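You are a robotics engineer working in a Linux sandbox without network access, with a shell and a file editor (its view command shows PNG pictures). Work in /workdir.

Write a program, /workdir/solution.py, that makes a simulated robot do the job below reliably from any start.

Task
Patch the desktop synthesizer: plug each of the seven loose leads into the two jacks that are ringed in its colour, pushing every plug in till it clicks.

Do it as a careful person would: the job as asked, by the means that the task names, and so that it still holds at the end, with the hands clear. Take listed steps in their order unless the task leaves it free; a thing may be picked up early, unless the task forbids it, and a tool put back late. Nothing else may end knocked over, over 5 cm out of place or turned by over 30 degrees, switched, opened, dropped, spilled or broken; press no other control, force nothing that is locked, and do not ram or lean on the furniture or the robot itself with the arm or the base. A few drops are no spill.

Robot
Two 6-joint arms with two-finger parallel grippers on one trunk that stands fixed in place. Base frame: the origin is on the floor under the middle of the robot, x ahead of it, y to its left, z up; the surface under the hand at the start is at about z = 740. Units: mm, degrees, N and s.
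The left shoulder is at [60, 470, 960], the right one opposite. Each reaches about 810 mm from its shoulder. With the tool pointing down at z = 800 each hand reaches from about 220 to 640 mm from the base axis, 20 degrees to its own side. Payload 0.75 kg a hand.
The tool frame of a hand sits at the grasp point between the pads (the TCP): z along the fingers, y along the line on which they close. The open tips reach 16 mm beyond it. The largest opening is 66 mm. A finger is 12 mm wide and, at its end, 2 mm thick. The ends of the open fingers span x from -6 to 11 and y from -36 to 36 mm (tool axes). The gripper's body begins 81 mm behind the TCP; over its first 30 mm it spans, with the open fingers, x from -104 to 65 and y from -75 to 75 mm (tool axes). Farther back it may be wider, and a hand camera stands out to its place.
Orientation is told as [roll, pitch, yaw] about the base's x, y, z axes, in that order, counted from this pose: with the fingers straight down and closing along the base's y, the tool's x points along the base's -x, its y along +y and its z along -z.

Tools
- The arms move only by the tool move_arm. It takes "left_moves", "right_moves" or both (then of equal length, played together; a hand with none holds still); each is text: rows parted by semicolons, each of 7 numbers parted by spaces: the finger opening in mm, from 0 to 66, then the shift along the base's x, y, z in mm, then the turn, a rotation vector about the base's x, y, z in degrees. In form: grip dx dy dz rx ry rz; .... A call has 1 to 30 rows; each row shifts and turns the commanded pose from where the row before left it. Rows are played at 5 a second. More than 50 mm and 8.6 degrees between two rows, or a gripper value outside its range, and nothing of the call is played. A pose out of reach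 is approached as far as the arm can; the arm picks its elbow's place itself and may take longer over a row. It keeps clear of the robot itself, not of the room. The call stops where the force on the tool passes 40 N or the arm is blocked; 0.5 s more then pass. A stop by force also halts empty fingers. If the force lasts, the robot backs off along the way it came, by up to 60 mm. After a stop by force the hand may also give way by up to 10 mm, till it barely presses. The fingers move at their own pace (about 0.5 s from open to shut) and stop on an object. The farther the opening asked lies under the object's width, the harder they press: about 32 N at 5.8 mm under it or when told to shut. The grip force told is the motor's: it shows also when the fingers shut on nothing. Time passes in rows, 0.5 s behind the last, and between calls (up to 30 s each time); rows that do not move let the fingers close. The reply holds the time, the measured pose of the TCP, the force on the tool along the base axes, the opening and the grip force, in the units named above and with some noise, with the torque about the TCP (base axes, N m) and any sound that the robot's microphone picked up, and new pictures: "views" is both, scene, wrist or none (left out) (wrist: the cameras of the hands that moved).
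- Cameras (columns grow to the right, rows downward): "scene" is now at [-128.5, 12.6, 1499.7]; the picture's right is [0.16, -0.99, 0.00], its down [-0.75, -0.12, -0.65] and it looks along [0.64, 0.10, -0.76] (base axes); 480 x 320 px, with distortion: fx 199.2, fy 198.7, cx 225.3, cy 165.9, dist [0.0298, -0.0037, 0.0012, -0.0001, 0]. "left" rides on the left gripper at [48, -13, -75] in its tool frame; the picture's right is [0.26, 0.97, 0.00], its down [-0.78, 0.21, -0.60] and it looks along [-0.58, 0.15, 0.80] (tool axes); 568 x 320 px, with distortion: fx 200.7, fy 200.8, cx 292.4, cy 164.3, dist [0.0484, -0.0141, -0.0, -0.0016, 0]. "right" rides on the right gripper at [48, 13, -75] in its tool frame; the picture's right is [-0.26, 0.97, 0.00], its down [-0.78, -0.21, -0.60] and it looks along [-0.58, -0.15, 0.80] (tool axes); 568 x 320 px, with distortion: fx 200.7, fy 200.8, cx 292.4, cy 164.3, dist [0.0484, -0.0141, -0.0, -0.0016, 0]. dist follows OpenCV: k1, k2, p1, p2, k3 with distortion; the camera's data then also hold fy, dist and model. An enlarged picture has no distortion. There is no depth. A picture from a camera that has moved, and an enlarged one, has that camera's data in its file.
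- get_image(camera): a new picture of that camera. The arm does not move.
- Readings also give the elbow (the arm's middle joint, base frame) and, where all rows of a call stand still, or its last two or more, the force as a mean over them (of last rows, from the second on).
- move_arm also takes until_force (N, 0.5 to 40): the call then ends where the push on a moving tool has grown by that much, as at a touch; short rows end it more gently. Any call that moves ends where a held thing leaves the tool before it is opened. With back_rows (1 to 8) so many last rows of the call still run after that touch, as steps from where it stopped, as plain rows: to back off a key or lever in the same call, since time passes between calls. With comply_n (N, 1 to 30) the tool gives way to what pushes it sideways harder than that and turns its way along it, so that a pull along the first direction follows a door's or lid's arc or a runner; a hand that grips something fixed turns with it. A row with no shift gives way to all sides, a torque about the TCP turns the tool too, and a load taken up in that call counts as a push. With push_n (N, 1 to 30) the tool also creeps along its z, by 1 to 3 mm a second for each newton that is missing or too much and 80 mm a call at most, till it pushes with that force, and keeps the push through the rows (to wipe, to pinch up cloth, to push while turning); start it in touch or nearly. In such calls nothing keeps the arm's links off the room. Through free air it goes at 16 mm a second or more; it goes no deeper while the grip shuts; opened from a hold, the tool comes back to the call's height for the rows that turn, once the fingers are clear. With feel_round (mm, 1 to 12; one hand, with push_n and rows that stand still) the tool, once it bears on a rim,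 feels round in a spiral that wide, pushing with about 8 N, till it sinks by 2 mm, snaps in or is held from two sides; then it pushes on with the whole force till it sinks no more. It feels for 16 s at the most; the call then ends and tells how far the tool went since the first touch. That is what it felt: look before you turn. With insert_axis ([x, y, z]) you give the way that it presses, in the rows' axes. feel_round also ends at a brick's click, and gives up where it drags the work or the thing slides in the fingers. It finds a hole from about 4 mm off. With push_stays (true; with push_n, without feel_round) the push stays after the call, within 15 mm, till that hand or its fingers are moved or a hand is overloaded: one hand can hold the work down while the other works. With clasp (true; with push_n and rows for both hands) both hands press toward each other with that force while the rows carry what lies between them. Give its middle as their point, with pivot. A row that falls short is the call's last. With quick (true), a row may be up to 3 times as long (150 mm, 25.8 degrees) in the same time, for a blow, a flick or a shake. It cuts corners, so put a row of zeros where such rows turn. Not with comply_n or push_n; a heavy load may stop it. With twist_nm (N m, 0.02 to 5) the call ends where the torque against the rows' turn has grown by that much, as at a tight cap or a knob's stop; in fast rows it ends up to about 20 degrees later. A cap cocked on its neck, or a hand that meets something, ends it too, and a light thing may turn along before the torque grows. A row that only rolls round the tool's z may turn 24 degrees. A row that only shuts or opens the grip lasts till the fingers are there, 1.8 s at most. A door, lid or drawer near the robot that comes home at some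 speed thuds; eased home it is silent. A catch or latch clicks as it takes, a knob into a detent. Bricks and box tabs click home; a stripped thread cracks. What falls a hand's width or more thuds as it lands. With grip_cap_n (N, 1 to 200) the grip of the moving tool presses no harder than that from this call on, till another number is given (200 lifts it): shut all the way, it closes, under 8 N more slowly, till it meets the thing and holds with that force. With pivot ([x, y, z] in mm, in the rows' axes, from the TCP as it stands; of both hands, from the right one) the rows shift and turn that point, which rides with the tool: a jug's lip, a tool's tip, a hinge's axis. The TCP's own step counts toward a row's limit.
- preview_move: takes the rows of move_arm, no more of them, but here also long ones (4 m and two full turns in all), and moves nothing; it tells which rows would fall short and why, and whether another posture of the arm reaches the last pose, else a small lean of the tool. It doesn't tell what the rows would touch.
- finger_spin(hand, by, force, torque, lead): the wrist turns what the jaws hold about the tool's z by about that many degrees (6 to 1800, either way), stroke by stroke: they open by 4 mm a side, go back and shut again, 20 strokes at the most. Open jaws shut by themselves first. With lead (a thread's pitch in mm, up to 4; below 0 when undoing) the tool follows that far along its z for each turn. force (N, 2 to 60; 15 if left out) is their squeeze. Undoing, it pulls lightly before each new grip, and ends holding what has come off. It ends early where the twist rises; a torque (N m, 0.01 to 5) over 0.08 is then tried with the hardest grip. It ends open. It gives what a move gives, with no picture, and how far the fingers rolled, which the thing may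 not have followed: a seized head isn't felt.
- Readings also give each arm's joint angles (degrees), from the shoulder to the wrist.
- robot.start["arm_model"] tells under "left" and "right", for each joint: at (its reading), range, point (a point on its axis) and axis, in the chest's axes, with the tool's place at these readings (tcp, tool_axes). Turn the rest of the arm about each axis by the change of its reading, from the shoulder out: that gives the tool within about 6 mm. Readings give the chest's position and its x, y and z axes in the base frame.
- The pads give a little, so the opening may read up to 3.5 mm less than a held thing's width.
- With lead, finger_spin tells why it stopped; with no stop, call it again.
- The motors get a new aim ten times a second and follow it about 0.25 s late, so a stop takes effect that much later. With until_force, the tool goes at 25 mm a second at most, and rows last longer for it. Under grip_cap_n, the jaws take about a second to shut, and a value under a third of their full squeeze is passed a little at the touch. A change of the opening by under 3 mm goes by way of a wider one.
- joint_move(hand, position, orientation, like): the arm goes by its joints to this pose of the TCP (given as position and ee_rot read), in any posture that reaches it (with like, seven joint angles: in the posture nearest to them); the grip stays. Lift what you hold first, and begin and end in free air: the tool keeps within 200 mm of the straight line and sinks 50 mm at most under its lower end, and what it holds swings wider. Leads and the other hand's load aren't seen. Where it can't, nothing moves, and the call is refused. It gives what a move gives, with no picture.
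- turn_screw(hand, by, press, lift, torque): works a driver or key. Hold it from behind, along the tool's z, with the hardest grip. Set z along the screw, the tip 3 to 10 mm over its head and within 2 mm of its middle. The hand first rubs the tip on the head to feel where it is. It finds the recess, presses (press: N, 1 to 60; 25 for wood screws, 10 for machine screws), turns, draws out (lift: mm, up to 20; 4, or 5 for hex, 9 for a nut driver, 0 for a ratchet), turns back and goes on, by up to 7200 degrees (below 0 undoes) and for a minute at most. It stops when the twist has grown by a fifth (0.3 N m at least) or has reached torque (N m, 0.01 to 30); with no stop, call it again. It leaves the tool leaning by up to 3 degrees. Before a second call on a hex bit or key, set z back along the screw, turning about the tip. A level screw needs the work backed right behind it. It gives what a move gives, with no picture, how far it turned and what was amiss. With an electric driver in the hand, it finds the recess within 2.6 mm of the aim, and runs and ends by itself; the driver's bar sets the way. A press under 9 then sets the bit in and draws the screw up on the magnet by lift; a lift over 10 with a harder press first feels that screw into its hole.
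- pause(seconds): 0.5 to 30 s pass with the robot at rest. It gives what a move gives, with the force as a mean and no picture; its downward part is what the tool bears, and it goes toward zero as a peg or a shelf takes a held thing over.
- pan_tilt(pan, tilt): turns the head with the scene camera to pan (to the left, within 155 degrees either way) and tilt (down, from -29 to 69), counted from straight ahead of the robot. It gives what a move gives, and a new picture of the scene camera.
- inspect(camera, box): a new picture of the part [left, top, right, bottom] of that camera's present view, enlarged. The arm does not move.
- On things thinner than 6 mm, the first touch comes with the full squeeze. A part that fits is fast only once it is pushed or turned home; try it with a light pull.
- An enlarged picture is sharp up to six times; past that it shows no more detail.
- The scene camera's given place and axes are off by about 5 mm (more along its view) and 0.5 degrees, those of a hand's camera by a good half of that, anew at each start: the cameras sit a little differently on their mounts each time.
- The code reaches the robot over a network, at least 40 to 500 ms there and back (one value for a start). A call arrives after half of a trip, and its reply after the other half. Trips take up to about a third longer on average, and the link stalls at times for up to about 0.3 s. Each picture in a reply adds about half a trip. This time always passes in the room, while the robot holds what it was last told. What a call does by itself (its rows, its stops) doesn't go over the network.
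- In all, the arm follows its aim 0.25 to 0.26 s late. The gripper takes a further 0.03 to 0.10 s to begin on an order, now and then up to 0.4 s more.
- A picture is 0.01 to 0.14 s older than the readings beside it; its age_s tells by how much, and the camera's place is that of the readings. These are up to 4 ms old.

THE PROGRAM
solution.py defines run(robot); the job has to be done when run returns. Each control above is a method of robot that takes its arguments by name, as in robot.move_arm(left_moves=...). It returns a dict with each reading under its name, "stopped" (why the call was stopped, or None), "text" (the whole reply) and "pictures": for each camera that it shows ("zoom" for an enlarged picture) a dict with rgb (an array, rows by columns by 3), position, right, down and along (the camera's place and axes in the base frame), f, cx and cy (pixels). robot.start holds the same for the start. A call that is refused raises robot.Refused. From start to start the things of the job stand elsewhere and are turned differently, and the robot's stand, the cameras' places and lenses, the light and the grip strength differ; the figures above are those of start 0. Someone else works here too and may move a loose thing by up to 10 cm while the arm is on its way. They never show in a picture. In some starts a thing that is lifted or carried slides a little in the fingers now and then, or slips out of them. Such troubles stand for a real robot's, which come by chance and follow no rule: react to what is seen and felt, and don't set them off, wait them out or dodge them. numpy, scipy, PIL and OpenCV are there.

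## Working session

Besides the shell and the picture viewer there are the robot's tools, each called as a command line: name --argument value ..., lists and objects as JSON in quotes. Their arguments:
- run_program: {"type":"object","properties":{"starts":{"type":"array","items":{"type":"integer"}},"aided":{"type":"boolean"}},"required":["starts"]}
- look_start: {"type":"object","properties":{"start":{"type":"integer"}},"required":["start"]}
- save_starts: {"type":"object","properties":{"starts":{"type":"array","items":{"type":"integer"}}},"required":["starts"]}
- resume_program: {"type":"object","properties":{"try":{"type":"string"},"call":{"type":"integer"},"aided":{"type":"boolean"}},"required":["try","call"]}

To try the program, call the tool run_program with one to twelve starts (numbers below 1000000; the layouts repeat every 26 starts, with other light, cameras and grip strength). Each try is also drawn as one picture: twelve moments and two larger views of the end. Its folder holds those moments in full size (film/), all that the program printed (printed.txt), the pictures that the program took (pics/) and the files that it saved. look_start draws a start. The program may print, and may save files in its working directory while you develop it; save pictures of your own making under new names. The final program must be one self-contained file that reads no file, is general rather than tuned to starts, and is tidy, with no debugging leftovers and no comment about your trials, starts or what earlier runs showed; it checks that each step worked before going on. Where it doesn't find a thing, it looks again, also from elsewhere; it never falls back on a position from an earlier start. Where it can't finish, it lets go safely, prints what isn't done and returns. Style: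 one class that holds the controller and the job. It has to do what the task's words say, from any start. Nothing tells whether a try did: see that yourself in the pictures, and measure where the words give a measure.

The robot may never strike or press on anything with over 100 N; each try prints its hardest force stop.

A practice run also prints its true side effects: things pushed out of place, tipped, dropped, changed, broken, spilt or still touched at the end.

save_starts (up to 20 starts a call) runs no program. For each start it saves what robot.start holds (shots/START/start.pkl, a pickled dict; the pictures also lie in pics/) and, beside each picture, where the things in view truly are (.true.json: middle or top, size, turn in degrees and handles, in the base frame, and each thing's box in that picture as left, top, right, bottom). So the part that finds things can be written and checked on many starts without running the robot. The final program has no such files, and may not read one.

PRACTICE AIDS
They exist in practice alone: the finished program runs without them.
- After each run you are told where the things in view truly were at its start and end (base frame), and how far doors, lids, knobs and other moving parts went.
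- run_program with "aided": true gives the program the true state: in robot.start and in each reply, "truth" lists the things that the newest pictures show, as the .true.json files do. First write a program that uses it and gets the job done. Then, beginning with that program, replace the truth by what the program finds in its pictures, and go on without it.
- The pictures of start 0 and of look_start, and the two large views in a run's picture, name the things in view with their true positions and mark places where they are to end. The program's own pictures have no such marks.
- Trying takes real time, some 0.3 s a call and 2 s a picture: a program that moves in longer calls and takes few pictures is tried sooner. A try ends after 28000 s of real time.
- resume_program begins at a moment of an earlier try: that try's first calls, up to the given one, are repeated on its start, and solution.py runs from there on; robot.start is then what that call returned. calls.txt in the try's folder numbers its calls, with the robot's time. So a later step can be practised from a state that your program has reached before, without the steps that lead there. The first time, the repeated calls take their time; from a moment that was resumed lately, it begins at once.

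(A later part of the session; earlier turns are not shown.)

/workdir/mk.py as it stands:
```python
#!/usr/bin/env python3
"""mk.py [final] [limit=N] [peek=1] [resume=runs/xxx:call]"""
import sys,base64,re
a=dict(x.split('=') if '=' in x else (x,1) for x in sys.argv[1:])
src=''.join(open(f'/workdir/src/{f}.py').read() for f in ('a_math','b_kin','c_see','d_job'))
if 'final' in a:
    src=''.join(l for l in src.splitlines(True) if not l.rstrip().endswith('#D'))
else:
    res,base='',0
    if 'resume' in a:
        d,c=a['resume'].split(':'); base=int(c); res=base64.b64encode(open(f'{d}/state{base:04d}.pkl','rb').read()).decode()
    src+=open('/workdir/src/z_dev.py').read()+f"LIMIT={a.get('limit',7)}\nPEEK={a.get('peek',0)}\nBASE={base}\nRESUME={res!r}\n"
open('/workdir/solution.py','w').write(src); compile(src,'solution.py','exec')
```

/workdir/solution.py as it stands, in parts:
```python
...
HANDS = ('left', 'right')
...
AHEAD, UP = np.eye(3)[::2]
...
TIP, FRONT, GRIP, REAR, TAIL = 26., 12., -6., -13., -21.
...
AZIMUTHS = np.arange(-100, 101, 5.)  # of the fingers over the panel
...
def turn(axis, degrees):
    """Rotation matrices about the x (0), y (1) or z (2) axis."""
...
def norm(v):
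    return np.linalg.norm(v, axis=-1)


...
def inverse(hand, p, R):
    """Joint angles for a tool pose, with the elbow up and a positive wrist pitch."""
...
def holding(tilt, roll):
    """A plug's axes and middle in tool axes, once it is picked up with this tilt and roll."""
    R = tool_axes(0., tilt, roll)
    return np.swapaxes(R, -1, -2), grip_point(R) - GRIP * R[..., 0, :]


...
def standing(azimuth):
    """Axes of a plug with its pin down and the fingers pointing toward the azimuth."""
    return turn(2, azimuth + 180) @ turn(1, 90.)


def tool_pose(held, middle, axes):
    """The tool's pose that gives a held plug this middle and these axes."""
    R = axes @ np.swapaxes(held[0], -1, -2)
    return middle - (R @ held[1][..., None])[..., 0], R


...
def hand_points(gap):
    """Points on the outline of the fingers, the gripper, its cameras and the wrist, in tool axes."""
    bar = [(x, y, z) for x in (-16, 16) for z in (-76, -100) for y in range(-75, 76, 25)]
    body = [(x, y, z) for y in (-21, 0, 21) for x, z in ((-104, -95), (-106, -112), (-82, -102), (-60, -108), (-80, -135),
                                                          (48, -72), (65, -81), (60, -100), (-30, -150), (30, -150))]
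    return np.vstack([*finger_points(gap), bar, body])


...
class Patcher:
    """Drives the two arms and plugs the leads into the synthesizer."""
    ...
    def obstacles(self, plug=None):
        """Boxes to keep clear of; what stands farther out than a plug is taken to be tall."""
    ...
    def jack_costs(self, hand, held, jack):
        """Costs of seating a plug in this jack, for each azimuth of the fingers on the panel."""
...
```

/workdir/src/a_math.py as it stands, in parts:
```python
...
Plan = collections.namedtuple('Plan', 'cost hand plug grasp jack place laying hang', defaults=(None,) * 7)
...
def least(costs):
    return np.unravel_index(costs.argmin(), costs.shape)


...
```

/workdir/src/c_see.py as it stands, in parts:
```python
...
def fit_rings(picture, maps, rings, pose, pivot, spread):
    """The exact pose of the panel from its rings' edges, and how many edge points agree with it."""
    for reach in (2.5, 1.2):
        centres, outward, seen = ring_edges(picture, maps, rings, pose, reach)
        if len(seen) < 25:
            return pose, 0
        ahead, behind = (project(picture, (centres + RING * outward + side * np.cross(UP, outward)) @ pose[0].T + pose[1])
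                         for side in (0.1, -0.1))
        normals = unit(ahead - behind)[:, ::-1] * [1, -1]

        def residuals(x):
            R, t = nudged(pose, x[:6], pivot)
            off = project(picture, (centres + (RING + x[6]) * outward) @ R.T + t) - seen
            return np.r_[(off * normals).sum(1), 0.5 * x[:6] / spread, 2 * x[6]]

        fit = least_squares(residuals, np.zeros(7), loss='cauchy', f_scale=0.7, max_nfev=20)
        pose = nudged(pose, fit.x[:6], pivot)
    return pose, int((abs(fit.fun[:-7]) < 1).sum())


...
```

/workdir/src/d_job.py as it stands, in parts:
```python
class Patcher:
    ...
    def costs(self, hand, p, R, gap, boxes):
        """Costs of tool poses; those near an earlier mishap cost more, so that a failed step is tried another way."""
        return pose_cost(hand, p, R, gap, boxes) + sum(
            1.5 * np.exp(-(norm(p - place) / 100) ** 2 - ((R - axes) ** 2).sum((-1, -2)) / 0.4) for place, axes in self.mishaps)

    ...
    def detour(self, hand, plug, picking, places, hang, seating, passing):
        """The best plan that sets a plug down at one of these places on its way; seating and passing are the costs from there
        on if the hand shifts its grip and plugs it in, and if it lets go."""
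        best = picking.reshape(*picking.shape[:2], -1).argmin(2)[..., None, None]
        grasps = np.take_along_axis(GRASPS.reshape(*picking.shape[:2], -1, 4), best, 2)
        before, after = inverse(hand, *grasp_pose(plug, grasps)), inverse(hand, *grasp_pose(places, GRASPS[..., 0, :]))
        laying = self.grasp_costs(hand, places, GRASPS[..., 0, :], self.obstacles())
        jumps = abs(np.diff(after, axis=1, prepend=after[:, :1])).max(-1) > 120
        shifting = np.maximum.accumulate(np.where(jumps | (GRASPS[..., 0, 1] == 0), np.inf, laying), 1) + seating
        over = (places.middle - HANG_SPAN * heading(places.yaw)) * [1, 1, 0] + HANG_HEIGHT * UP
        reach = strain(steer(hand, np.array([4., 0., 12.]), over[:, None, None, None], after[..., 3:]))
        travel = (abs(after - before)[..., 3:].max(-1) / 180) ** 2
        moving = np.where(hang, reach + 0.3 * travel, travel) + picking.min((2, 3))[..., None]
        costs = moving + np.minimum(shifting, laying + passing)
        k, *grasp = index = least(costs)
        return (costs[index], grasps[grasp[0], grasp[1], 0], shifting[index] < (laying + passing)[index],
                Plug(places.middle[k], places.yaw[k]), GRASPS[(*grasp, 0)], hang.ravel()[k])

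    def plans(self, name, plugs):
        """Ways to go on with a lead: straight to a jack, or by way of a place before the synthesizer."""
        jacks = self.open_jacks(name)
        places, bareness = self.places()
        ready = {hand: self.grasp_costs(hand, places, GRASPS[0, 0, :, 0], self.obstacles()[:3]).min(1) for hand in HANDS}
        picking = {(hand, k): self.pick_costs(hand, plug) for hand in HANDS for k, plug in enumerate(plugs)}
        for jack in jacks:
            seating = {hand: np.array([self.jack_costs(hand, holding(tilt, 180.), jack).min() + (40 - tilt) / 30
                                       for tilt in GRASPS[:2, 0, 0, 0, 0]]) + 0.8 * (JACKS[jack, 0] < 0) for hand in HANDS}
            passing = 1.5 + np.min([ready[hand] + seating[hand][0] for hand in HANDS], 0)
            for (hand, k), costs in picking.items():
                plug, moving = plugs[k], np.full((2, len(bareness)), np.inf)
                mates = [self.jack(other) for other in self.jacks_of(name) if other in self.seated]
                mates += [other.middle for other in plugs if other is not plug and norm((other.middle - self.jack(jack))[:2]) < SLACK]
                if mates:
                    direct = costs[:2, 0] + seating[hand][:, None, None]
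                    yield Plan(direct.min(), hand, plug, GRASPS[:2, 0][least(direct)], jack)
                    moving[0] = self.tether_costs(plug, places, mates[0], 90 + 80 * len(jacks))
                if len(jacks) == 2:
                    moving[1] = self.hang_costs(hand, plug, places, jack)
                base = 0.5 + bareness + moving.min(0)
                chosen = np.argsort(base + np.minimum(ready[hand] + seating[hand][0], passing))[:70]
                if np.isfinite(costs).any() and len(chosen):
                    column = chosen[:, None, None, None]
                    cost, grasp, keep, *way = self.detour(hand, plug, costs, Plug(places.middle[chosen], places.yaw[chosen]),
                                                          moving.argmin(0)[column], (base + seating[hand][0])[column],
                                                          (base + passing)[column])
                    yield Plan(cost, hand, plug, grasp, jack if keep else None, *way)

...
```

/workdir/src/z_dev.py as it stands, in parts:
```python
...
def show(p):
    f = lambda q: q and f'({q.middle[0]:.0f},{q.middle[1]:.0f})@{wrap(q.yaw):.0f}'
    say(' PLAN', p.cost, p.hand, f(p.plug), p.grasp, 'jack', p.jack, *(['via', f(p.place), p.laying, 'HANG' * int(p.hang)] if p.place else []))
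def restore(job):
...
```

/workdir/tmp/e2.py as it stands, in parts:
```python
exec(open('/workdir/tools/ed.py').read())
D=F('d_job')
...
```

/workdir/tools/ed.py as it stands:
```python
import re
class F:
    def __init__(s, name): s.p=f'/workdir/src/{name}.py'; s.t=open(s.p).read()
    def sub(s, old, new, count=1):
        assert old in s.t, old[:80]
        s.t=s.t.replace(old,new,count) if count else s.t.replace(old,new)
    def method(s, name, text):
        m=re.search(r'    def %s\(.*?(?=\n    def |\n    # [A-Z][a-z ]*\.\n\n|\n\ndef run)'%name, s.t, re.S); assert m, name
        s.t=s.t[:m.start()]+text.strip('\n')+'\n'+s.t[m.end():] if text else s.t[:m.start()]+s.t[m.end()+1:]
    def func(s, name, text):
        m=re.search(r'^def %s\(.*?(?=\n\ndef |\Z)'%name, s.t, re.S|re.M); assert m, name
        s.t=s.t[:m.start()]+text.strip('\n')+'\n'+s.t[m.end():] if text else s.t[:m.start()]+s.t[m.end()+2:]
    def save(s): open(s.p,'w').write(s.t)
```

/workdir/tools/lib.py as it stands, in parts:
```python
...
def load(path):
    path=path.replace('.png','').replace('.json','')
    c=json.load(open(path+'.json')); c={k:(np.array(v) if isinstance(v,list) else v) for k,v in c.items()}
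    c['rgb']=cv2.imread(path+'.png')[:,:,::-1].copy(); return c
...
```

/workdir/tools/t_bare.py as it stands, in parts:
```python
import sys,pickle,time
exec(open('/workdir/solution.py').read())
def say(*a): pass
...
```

View /workdir/tmp/a.png

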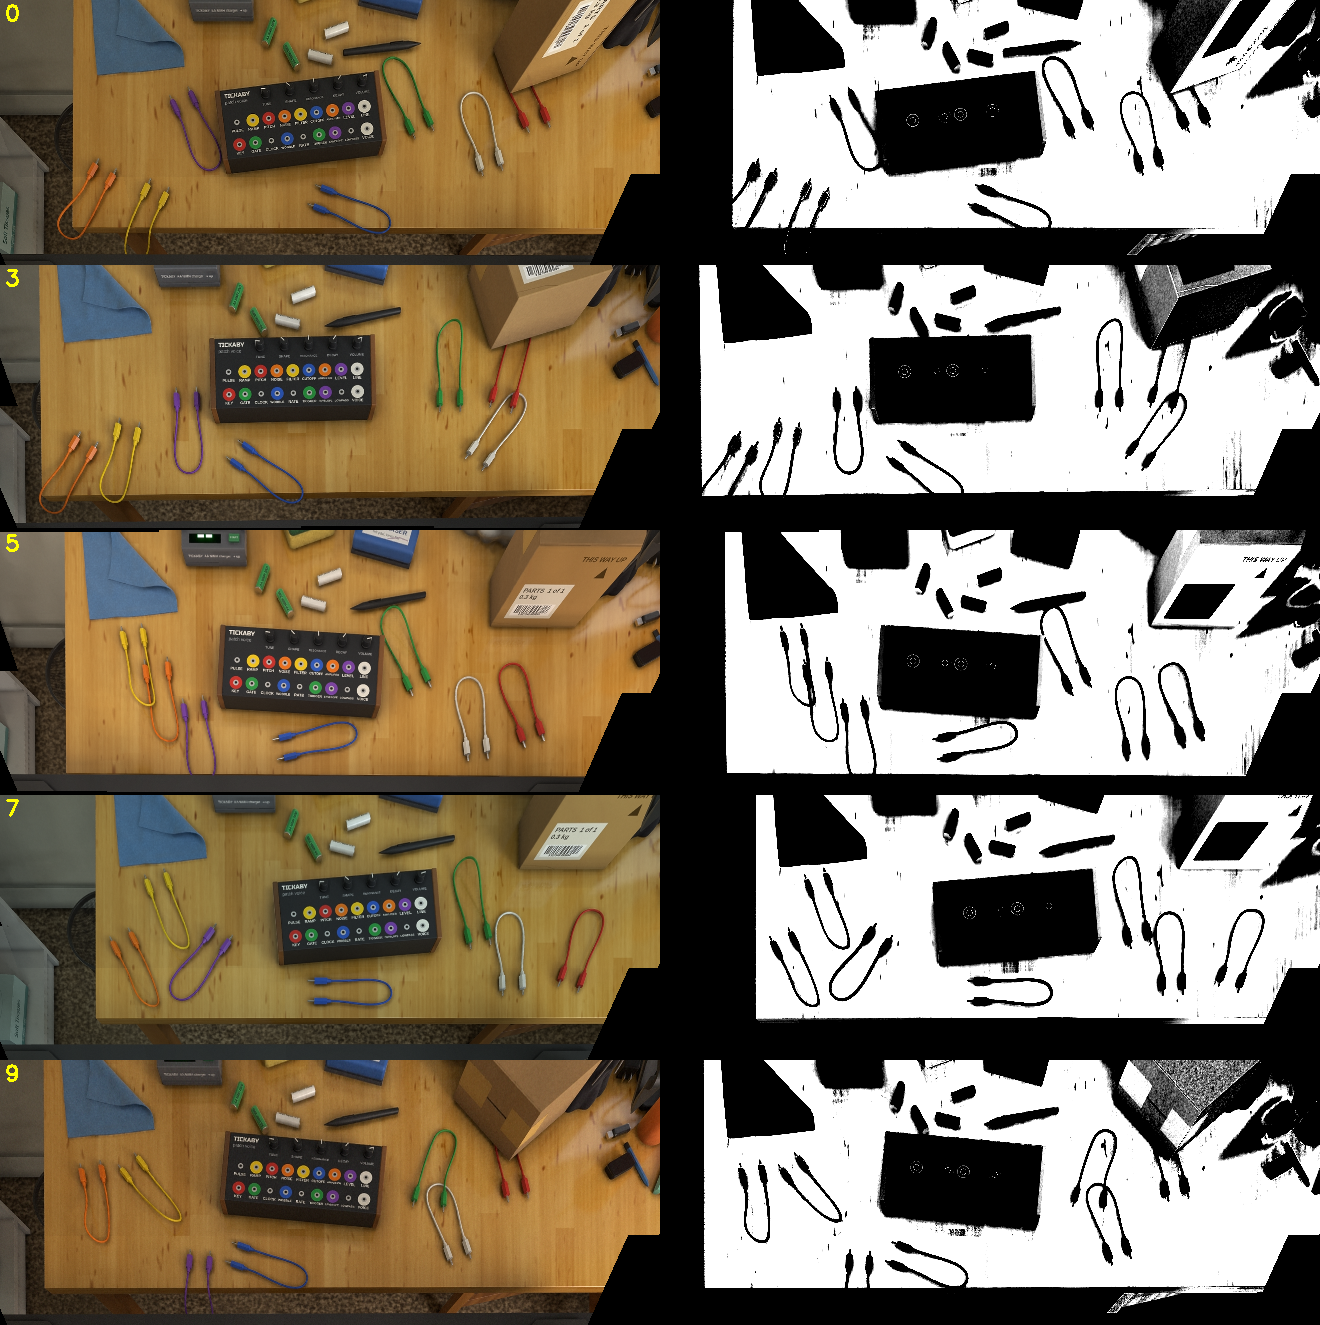

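```bash
cd /workdir && python3 - <<'EOF'
exec(open('/workdir/tools/ed.py').read())
C=F('c_see')
C.sub("fit = least_squares(residuals, np.zeros(7), loss='cauchy', f_scale=0.7, max_nfev=20)","fit = least_squares(residuals, np.zeros(7), bounds=(-limit, limit), loss='cauchy', f_scale=0.7, max_nfev=20)")
C.sub("    for reach in (2.5, 1.2):\n","    limit = np.r_[4 * spread, 2]\n    for reach in (2.5, 1.2):\n")
C.save()
D=F('d_job')
D.sub("        k, *grasp = index = least(costs)\n","""        k, *grasp = index = least(costs)
        WHY[costs[index]] = f"pick {picking.min((2, 3))[grasp[0], grasp[1]]:.1f} reach {(hang * reach)[index]:.1f} travel {travel[index]:.1f} lay {laying[index]:.1f} turn {(shifting - seating)[index]:.1f} {WHY['base'](k)}"  #D
""")
D.sub("                    column = chosen[:, None, None, None]\n","""                    column = chosen[:, None, None, None]
                    WHY['base'] = lambda k: f"bare {bareness[chosen[k]]:.1f} move {moving.min(0)[chosen[k]]:.1f} pass {passing[chosen[k]]:.1f} seat {seating[hand][0]:.1f}"  #D
""")
D.sub("                    yield Plan(direct.min()","""                    WHY[direct.min()] = f"pick {costs[:2, 0][least(direct)]:.1f} seat {seating[hand]}"  #D
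                    yield Plan(direct.min()""")
D.save()
Z=F('z_dev'); Z.sub("if p.place else []))","if p.place else []), '|', WHY.get(p.cost)); WHY.clear()"); Z.sub("DEV = {","WHY = {}\nDEV = {"); Z.save()
EOF
./mk.py; time python3 tools/t_plan.py 0 3 5 2>&1 | sed 's/\.  */ /g; s/\.\]/]/g'
```

```text
<string>:1054: RuntimeWarning: invalid value encountered in multiply
===== 0
panel [446 -14 783] 7.5 0.43 {0: 'red', 1: 'green', 3: 'blue', 5: 'green', 6: 'purple', 8: 'white', 10: 'yellow', 11: 'red', 12: 'orange', 13: 'yellow', 14: 'blue', 15: 'orange', 16: 'purple', 17: 'white'}
['blue', 'purple', 'yellow', 'orange', 'white', 'red', 'green']
  track [-2.5 -0 0 ] [ 0.1 -0 -0.4] 414
blue 2
 PLAN 0.51 right (347,-65)@70 [ 40 180 0 12] jack 14 | pick 0.3 seat [0.2 0.4]
 PLAN 1.43 right (309,-50)@70 [ 40 180 0 12] jack 3 | pick 0.4 seat [1.1 1.2]
purple 2
 PLAN 2.92 left (509,237)@25 [ 40 180 0 -12] jack 6 via (300,-158)@-98 [ 40 180 0 0] HANG | pick 0.2 reach 0.0 travel 0.9 lay 0.0 turn 0.0 bare 0.2 move 0.7 pass 2.5 seat 1.1
 PLAN 0.88 right (335,95)@82 [ 40 180 0 0] jack 16 | pick 0.7 seat [0.2 0.3]
yellow 2
 PLAN 2.43 left (345,296)@-25 [  0 180 12 0] jack 10 via (358,227)@82 [  0 180 0 0] HANG | pick 0.2 reach 0.0 travel 0.3 lay 0.0 turn 0.0 bare 0.2 move 1.2 pass 1.7 seat 0.2
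 PLAN 3.82 right (323,-25)@-98 [  0 180 0 0] jack 13 via (332,-53)@-53 [  0 180 0 0]  | pick 0.0 reach nan travel 0.1 lay 0.0 turn 0.2 bare 0.1 move 1.3 pass 3.4 seat 1.6
orange 2
 PLAN 7.12 left (385,401)@-30 [ 35 180 0 0] jack 12 via (306,-81)@-98 [ 35 180 0 0] HANG | pick 0.0 reach 0.0 travel 0.3 lay 0.0 turn 0.0 bare 0.3 move 0.5 pass 7.2 seat 5.7
 PLAN 5.98 right (341,171)@82 [ 40 180 0 0] jack 15 | pick 0.3 seat [5.7 5.5]
white 2
 PLAN 3.42 right (399,-367)@-162 [-35 0 -12 0] jack None via (363,-301)@-83 [-35 0 0 0] HANG | pick 0.2 reach 0.0 travel 0.2 lay 0.0 turn inf bare 0.0 move 0.9 pass 1.7 seat 0.2
 PLAN 0.23 right (363,-301)@-83 [ 40 180 0 0] jack 17 | pick 0.0 seat [0.2 0.3]
 PLAN 1.06 right (332,-48)@97 [ 40 180 0 0] jack 8 | pick 0.1 seat [0.9 1.1]
red 2
 PLAN 7.73 right (483,-456)@-157 [-35 0 -12 0] jack None via (360,-150)@-83 [-35 0 0 0] HANG | pick 0.2 reach 0.0 travel 0.0 lay 0.0 turn inf bare 0.0 move 3.6 pass 3.4 seat 2.6
 PLAN 1.74 right (360,-150)@-83 [  0 180 0 0] jack 0 via (327,-129)@-83 [  0 180 0 0]  | pick 0.0 reach nan travel 0.0 lay 0.0 turn 0.0 bare 0.0 move 0.0 pass 2.6 seat 1.1
 PLAN 2.49 left (328,103)@97 [ 35 180 -12 0] jack 11 | pick 0.2 seat [1.8 2.3]
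green 2
 PLAN 4.55 right (486,-267)@-154 [-15 0 12 0] jack None via (354,-227)@172 [-15 0 0 0]  | pick 0.3 reach 0.0 travel 0.1 lay 0.0 turn inf bare 0.0 move 0.6 pass 3.1 seat 1.5
 PLAN 2.85 right (354,-227)@172 [-15 180 0 0] jack 5 via (339,-228)@172 [-15 180 0 0]  | pick 0.8 reach 0.0 travel 0.0 lay 0.0 turn 0.0 bare 0.0 move 0.0 pass 3.1 seat 1.5
 PLAN 5.11 right (471,-229)@-154 [-35 0 12 -12] jack None via (366,-200)@-83 [-35 0 0 0]  | pick 0.6 reach 0.0 travel 0.7 lay 0.0 turn inf bare 0.0 move 0.7 pass 2.6 seat 1.1
 PLAN 1.48 right (366,-200)@-83 [ 35 180 12 0] jack 1 | pick 0.2 seat [1.1 1.3]
t 0.9540092945098877
===== 3
panel [464 2 783] 1.5 0.43 {0: 'red', 1: 'green', 3: 'blue', 5: 'green', 6: 'purple', 8: 'white', 10: 'yellow', 11: 'red', 12: 'orange', 13: 'yellow', 14: 'blue', 15: 'orange', 16: 'purple', 17: 'white'}
['blue', 'purple', 'yellow', 'orange', 'white', 'red', 'green']
  track [-4 0.5  0 ] [ 0.1 -0 -0.2] 380
blue 2
 PLAN 0.31 left (360,92)@52 [ 40 180 0 0] jack 14 | pick 0.0 seat [0.3 0.5]
 PLAN 1.22 left (328,115)@50 [ 40 180 0 12] jack 3 | pick 0.2 seat [1 1.1]
purple 2
 PLAN 2.77 left (454,234)@0 [ 40 180 0 0] jack 6 via (334,-150)@-89 [ 40 180 0 0] HANG | pick 0.0 reach 0.0 travel 0.8 lay 0.0 turn 0.0 bare 0.0 move 0.8 pass 2.6 seat 1.1
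 PLAN 0.27 right (328,104)@91 [ 40 180 0 0] jack 16 | pick 0.0 seat [0.2 0.3]
yellow 2
 PLAN 1.83 left (386,312)@-10 [ 35 180 0 0] jack 10 via (331,-50)@-89 [ 35 180 0 0] HANG | pick 0.0 reach 0.0 travel 1.2 lay 0.0 turn 0.1 bare 0.0 move 0.5 pass 1.9 seat 0.2
 PLAN 2.31 left (325,204)@91 [ 40 180 0 0] jack 13 | pick 0.0 seat [2.3 2.8]
orange 2
 PLAN 6.86 left (368,438)@-30 [ 35 180 0 0] jack 12 via (316,-51)@-104 [ 35 180 0 0] HANG | pick 0.1 reach 0.0 travel 0.2 lay 0.0 turn 0.0 bare 0.1 move 0.5 pass 7.1 seat 5.6
 PLAN 5.83 left (376,197)@76 [ 40 180 0 0] jack 15 | pick 0.1 seat [5.8 5.8]
white 2
 PLAN 1.39 right (336,-386)@150 [  0 180 0 0] jack 17 via (329,24)@91 [  0 180 0 0] HANG | pick 0.0 reach 0.0 travel 0.3 lay 0.0 turn 0.0 bare 0.0 move 0.5 pass 1.8 seat 0.2
 PLAN 0.98 right (335,-230)@-89 [ 40 180 0 0] jack 8 | pick 0.0 seat [1 1.1]
red 2
 PLAN 26.26 right (453,-437)@163 [  0 0 -12 -24] jack None via (313,99)@106 [  0 0 -12 0] HANG | pick 15.3 reach 0.0 travel 0.4 lay 2.1 turn inf bare 0.1 move 1.4 pass 6.8 seat 5.3
 PLAN 1.69 left (384,-146)@-74 [ 40 180 0 24] jack 0 | pick 0.7 seat [0.9 1.1]
 PLAN 2.36 left (313,99)@106 [ 35 180 0 -12] jack 11 | pick 0.2 seat [1.7 2.1]
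green 2
 PLAN 5.45 right (457,-288)@-180 [-15 0 0 0] jack None via (314,24)@106 [-15 0 -12 0] HANG | pick 0.7 reach 0.0 travel 0.4 lay 0.3 turn inf bare 0.0 move 0.5 pass 3.2 seat 1.7
 PLAN 1.28 right (386,-221)@-74 [ 40 180 0 12] jack 1 | pick 0.2 seat [1.1 1.3]
 PLAN 1.72 right (314,24)@106 [ 40 180 0 0] jack 5 | pick 0.0 seat [1.7 1.9]
t 1.0821776390075684
===== 5
panel [410 -12 783] -4.5 0.43 {0: 'red', 1: 'green', 3: 'blue', 5: 'green', 6: 'purple', 8: 'white', 10: 'yellow', 11: 'red', 12: 'orange', 13: 'yellow', 14: 'blue', 15: 'orange', 16: 'purple', 17: 'white'}
['blue', 'purple', 'orange', 'yellow', 'white', 'red', 'green']
  track [-3.9  1.1  0 ] [ 0.1 -0 0.9] 598
blue 2
 PLAN 0.8 right (273,9)@100 [ 40 180 0 0] jack 14 | pick 0.6 seat [0.2 0.3]
 PLAN 2.75 right (314,16)@100 [ 15 180 -12 0] jack 3 via (313,95)@86 [ 15 180 0 0]  | pick 0.2 reach 0.0 travel 0.0 lay 0.0 turn 0.3 bare 0.0 move 0.6 pass 2.9 seat 1.0
purple 2
 PLAN 3.35 left (363,218)@10 [ 35 180 0 24] jack 16 via (295,-179)@-94 [ 35 180 0 0] HANG | pick 0.8 reach 0.0 travel 1.0 lay 0.5 turn 0.5 bare 0.0 move 0.9 pass 1.7 seat 0.3
 PLAN 1.51 left (311,75)@86 [ 35 180 -12 0] jack 6 | pick 0.3 seat [1.1 1.2]
orange 2
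 PLAN 1.94 left (441,295)@10 [ 35 180 0 0] jack 12 via (285,-103)@-94 [ 35 180 0 0] HANG | pick 0.0 reach 0.0 travel 0.8 lay 0.1 turn 0.2 bare 0.1 move 0.7 pass 1.9 seat 0.3
 PLAN 5.57 right (301,151)@86 [ 35 180 0 0] jack 15 | pick 0.0 seat [5.6 5.6]
yellow 2
 PLAN 1.78 left (513,300)@10 [ 40 180 0 0] jack 10 via (306,-5)@-94 [ 40 180 0 0] HANG | pick 0.0 reach 0.0 travel 1.0 lay 0.0 turn 0.0 bare 0.1 move 0.6 pass 1.7 seat 0.2
 PLAN 2.22 left (322,250)@86 [ 40 180 0 0] jack 13 | pick 0.0 seat [2.2 2.7]
white 2
 PLAN 1.87 right (290,-342)@-170 [  0 180 0 0] jack 17 via (291,-254)@-94 [  0 180 0 0] HANG | pick 0.2 reach 0.0 travel 0.1 lay 0.0 turn 0.0 bare 0.0 move 0.9 pass 1.7 seat 0.1
 PLAN 2.36 right (307,0)@86 [  0 180 0 0] jack 8 via (287,-78)@101 [  0 180 0 0]  | pick 0.1 reach 0.0 travel 0.0 lay 0.0 turn 0.0 bare 0.1 move 0.7 pass 2.5 seat 0.9
red 2
 PLAN 7.16 right (317,-450)@-160 [15 0 0 24] jack None via (314,120)@86 [ 15 0 -12 0] HANG | pick 1.6 reach 0.0 travel 0.9 lay 0.4 turn inf bare 0.0 move 1.2 pass 3.2 seat 5.4
 PLAN 1.88 left (298,-134)@-94 [ 35 180 0 12] jack 0 | pick 0.7 seat [0.9 1.1]
 PLAN 2.09 left (314,120)@86 [ 40 180 0 -12] jack 11 | pick 0.4 seat [1.6 2.1]
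green 2
 PLAN 5.37 right (435,-261)@-158 [-15 0 12 0] jack None via (349,-283)@-154 [-15 0 12 0]  | pick 0.3 reach 0.0 travel 0.0 lay 0.5 turn inf bare 0.0 move 0.9 pass 3.2 seat 1.7
 PLAN 4.33 right (349,-283)@-154 [ 0 0 12 0] jack None via (319,-281)@-169 [0 0 0 0]  | pick 0.3 reach 0.0 travel 0.0 lay 0.1 turn inf bare 0.0 move 0.2 pass 3.2 seat 1.7
 PLAN 3.68 right (319,-281)@-169 [-15 180 12 0] jack 5 via (292,-229)@176 [-15 180 0 0]  | pick 1.3 reach 0.0 travel 0.0 lay 0.1 turn 0.1 bare 0.0 move 0.1 pass 3.2 seat 1.7
 PLAN 5.34 right (418,-224)@-156 [-35 0 12 0] jack None via (324,-206)@-64 [-35 0 0 0]  | pick 0.3 reach 0.0 travel 0.8 lay 0.0 turn inf bare 0.0 move 1.1 pass 2.7 seat 1.1
 PLAN 3.08 right (324,-206)@-64 [ 15 180 0 12] jack 1 via (282,-153)@-94 [ 15 180 0 0]  | pick 0.2 reach nan travel 0.0 lay 0.7 turn 0.8 bare 0.1 move 0.4 pass 2.8 seat 1.1
t 1.015017032623291
real	1m3.416s
user	1m1.808s
sys	0m2.411s
```

```bash
cd /workdir && cat > tools/t_az.py <<'EOF'
import sys,pickle,time
exec(open('/workdir/solution.py').read())
class Rb: start=pickle.load(open(f'shots/3/start.pkl','rb'))
J=Patcher(Rb); J.panel=(turn(2,0.),np.array([float(sys.argv[1]),0,783]))
def room(p,R,boxes):
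    points=hand_points(14.); P=p[:,None]+points@np.swapaxes(R,-1,-2); r=np.full(P.shape[:2],np.inf)
    for axes, origin, low, high in boxes:
        Q = (P - origin) @ axes; outside = np.maximum(low - Q, Q - high)
        r = np.minimum(r, norm(np.maximum(outside, 0)) + np.minimum(outside.max(-1), 0))
    return r.min(1), points[r.argmin(1),2]
np.set_printoptions(precision=0,linewidth=250,formatter={'float':lambda x:f'{x:5.1f}' if abs(x)<10 else f'{x:5.0f}'})
for jack,seated in ((12,{3,14,6,16,10,13}),(12,{3,14}),(15,{3,14,6,16,10,13,12}),(13,{3,14,6,16,10})):
    J.seated=seated; print('jack',jack,seated); print('az   ',AZIMUTHS[::2])
    for hand in HANDS:
        held=holding(40.,180.); p,R=tool_pose(held,J.jack(jack)+UP*FRONT,J.panel[0]@standing(AZIMUTHS))
        q=inverse(hand,p,R); r,z=room(p,R,J.obstacles())
        print(hand[0],'cost',J.jack_costs(hand,held,jack)[::2].clip(0,99)); print('  q4  ',q[::2,4])
    print('  room',r[::2]); print('  at z',z[::2])
EOF
python3 tools/t_az.py 450
```

```text
jack 12 {16, 3, 6, 10, 13, 14}
az    [ -100   -90   -80   -70   -60   -50   -40   -30   -20   -10   0.0    10    20    30    40    50    60    70    80    90   100]
l cost [   14   9.4    13   8.8    14    99    99    11   5.6    18   8.1    18   6.0    13    99    99    99    99    99    99    99]
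  q4   [   53    43    33    23    14   7.2   9.4    18    27    37    47    57    69    81    98   105   111   117   123   128   132]
r cost [   99    99    99    99    99    99    99    99    99    19   8.3    18   5.7    11    99    99    99    11    19    14    20]
  q4   [  133   129   125   119   113   107   100    93    85    67    54    43    32    21    11   0.7   9.7    20    31    42    53]
  room [ -0.7   1.5  -0.7   1.8  -0.5   5.0  -1.0  -1.1   2.9  -3.2   1.5  -3.2   2.9  -1.1  -2.0  -2.6  -0.5  -1.4  -3.5   1.5  -3.5]
  at z [  -42   -42   -42   -42   -42   -16   -16   -16   -28   -28   -28   -28   -28   -16  -5.0  -5.0   -42   -16   -16   -16   -16]
jack 12 {3, 14}
az    [ -100   -90   -80   -70   -60   -50   -40   -30   -20   -10   0.0    10    20    30    40    50    60    70    80    90   100]
l cost [  3.6   1.0   0.4   0.3   1.0    99    99    11   5.6    18   8.1    18   6.0    13    99    99    99    99    99    99    99]
  q4   [   53    43    33    23    14   7.2   9.4    18    27    37    47    57    69    81    98   105   111   117   123   128   132]
r cost [   99    99    99    99    99    99    99    99    99    19   8.3    18   5.7    11    99    99    99   9.0    13   9.4    14]
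  q4   [  133   129   125   119   113   107   100    93    85    67    54    43    32    21    11   0.7   9.7    20    31    42    53]
  room [  6.3   9.9   9.9   9.9   9.9   5.0  -1.0  -1.1   2.9  -3.2   1.5  -3.2   2.9  -1.1  -1.0   5.0  -0.5   1.8  -0.7   1.5  -0.7]
  at z [  -16   -28    16    16    16   -16   -16   -16   -28   -28   -28   -28   -28   -16   -16   -16   -42   -42   -42   -42   -42]
jack 15 {16, 3, 6, 10, 12, 13, 14}
az    [ -100   -90   -80   -70   -60   -50   -40   -30   -20   -10   0.0    10    20    30    40    50    60    70    80    90   100]
l cost [   18    11    16    11    99    99    12    11   5.8    18   9.4    99    99    99    99    99    99    99    99    99    99]
  q4   [   54    42    30    20   9.5   5.1    14    24    35    47    60    78    86    93   101   108   114   120   125   130   134]
r cost [   99    99    99    99    99    99    14    12   5.9    18   8.0    18   5.6    12    99    99   7.6    11    16   6.8    17]
  q4   [  131   127   122   117   110   104    88    75    64    54    44    34    25    17    11    11    17    25    34    44    54]
  room [ -3.5   1.5  -3.5  -1.4  -0.5  -2.6  -2.0  -1.1   2.9  -3.2   1.5  -3.2   2.9  -1.1  -2.0  -2.6   0.4  -1.4  -3.5   1.5  -3.5]
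  at z [  -16   -16   -16   -16   -42  -5.0  -5.0   -16   -28   -28   -28   -28   -28   -16  -5.0  -5.0  -5.0   -16   -16   -16   -16]
jack 13 {16, 3, 6, 10, 14}
az    [ -100   -90   -80   -70   -60   -50   -40   -30   -20   -10   0.0    10    20    30    40    50    60    70    80    90   100]
l cost [   10   9.7   9.5    15    99    99    99    13   5.2    16    12   2.2   4.1    99    99    99    99    99    99    99    99]
  q4   [   53    42    31    21    12   3.4   9.3    19    29    39    50    62    74    92    99   106   112   118   124   129   133]
r cost [   99    99    99    99    99    99    99    99   7.4    16    12   1.8   2.3    11    99    99    99    11    16    10    17]
  q4   [  133   129   124   118   112   106    99    92    74    62    50    39    29    19   9.3   3.4    12    21    31    42    53]
  room [  3.4   3.3   3.4  -1.9  -0.9   3.0   1.7  -0.3   3.0  -2.2  -0.5   6.1   5.9   0.6  -2.0  -2.6   0.4  -1.4  -3.5   1.5  -3.5]
  at z [  -72   -72   -72   -28   -28   -28   -42   -42   -28   -28   -28  -5.0  -5.0   -42  -5.0  -5.0  -5.0   -16   -16   -16   -16]
```

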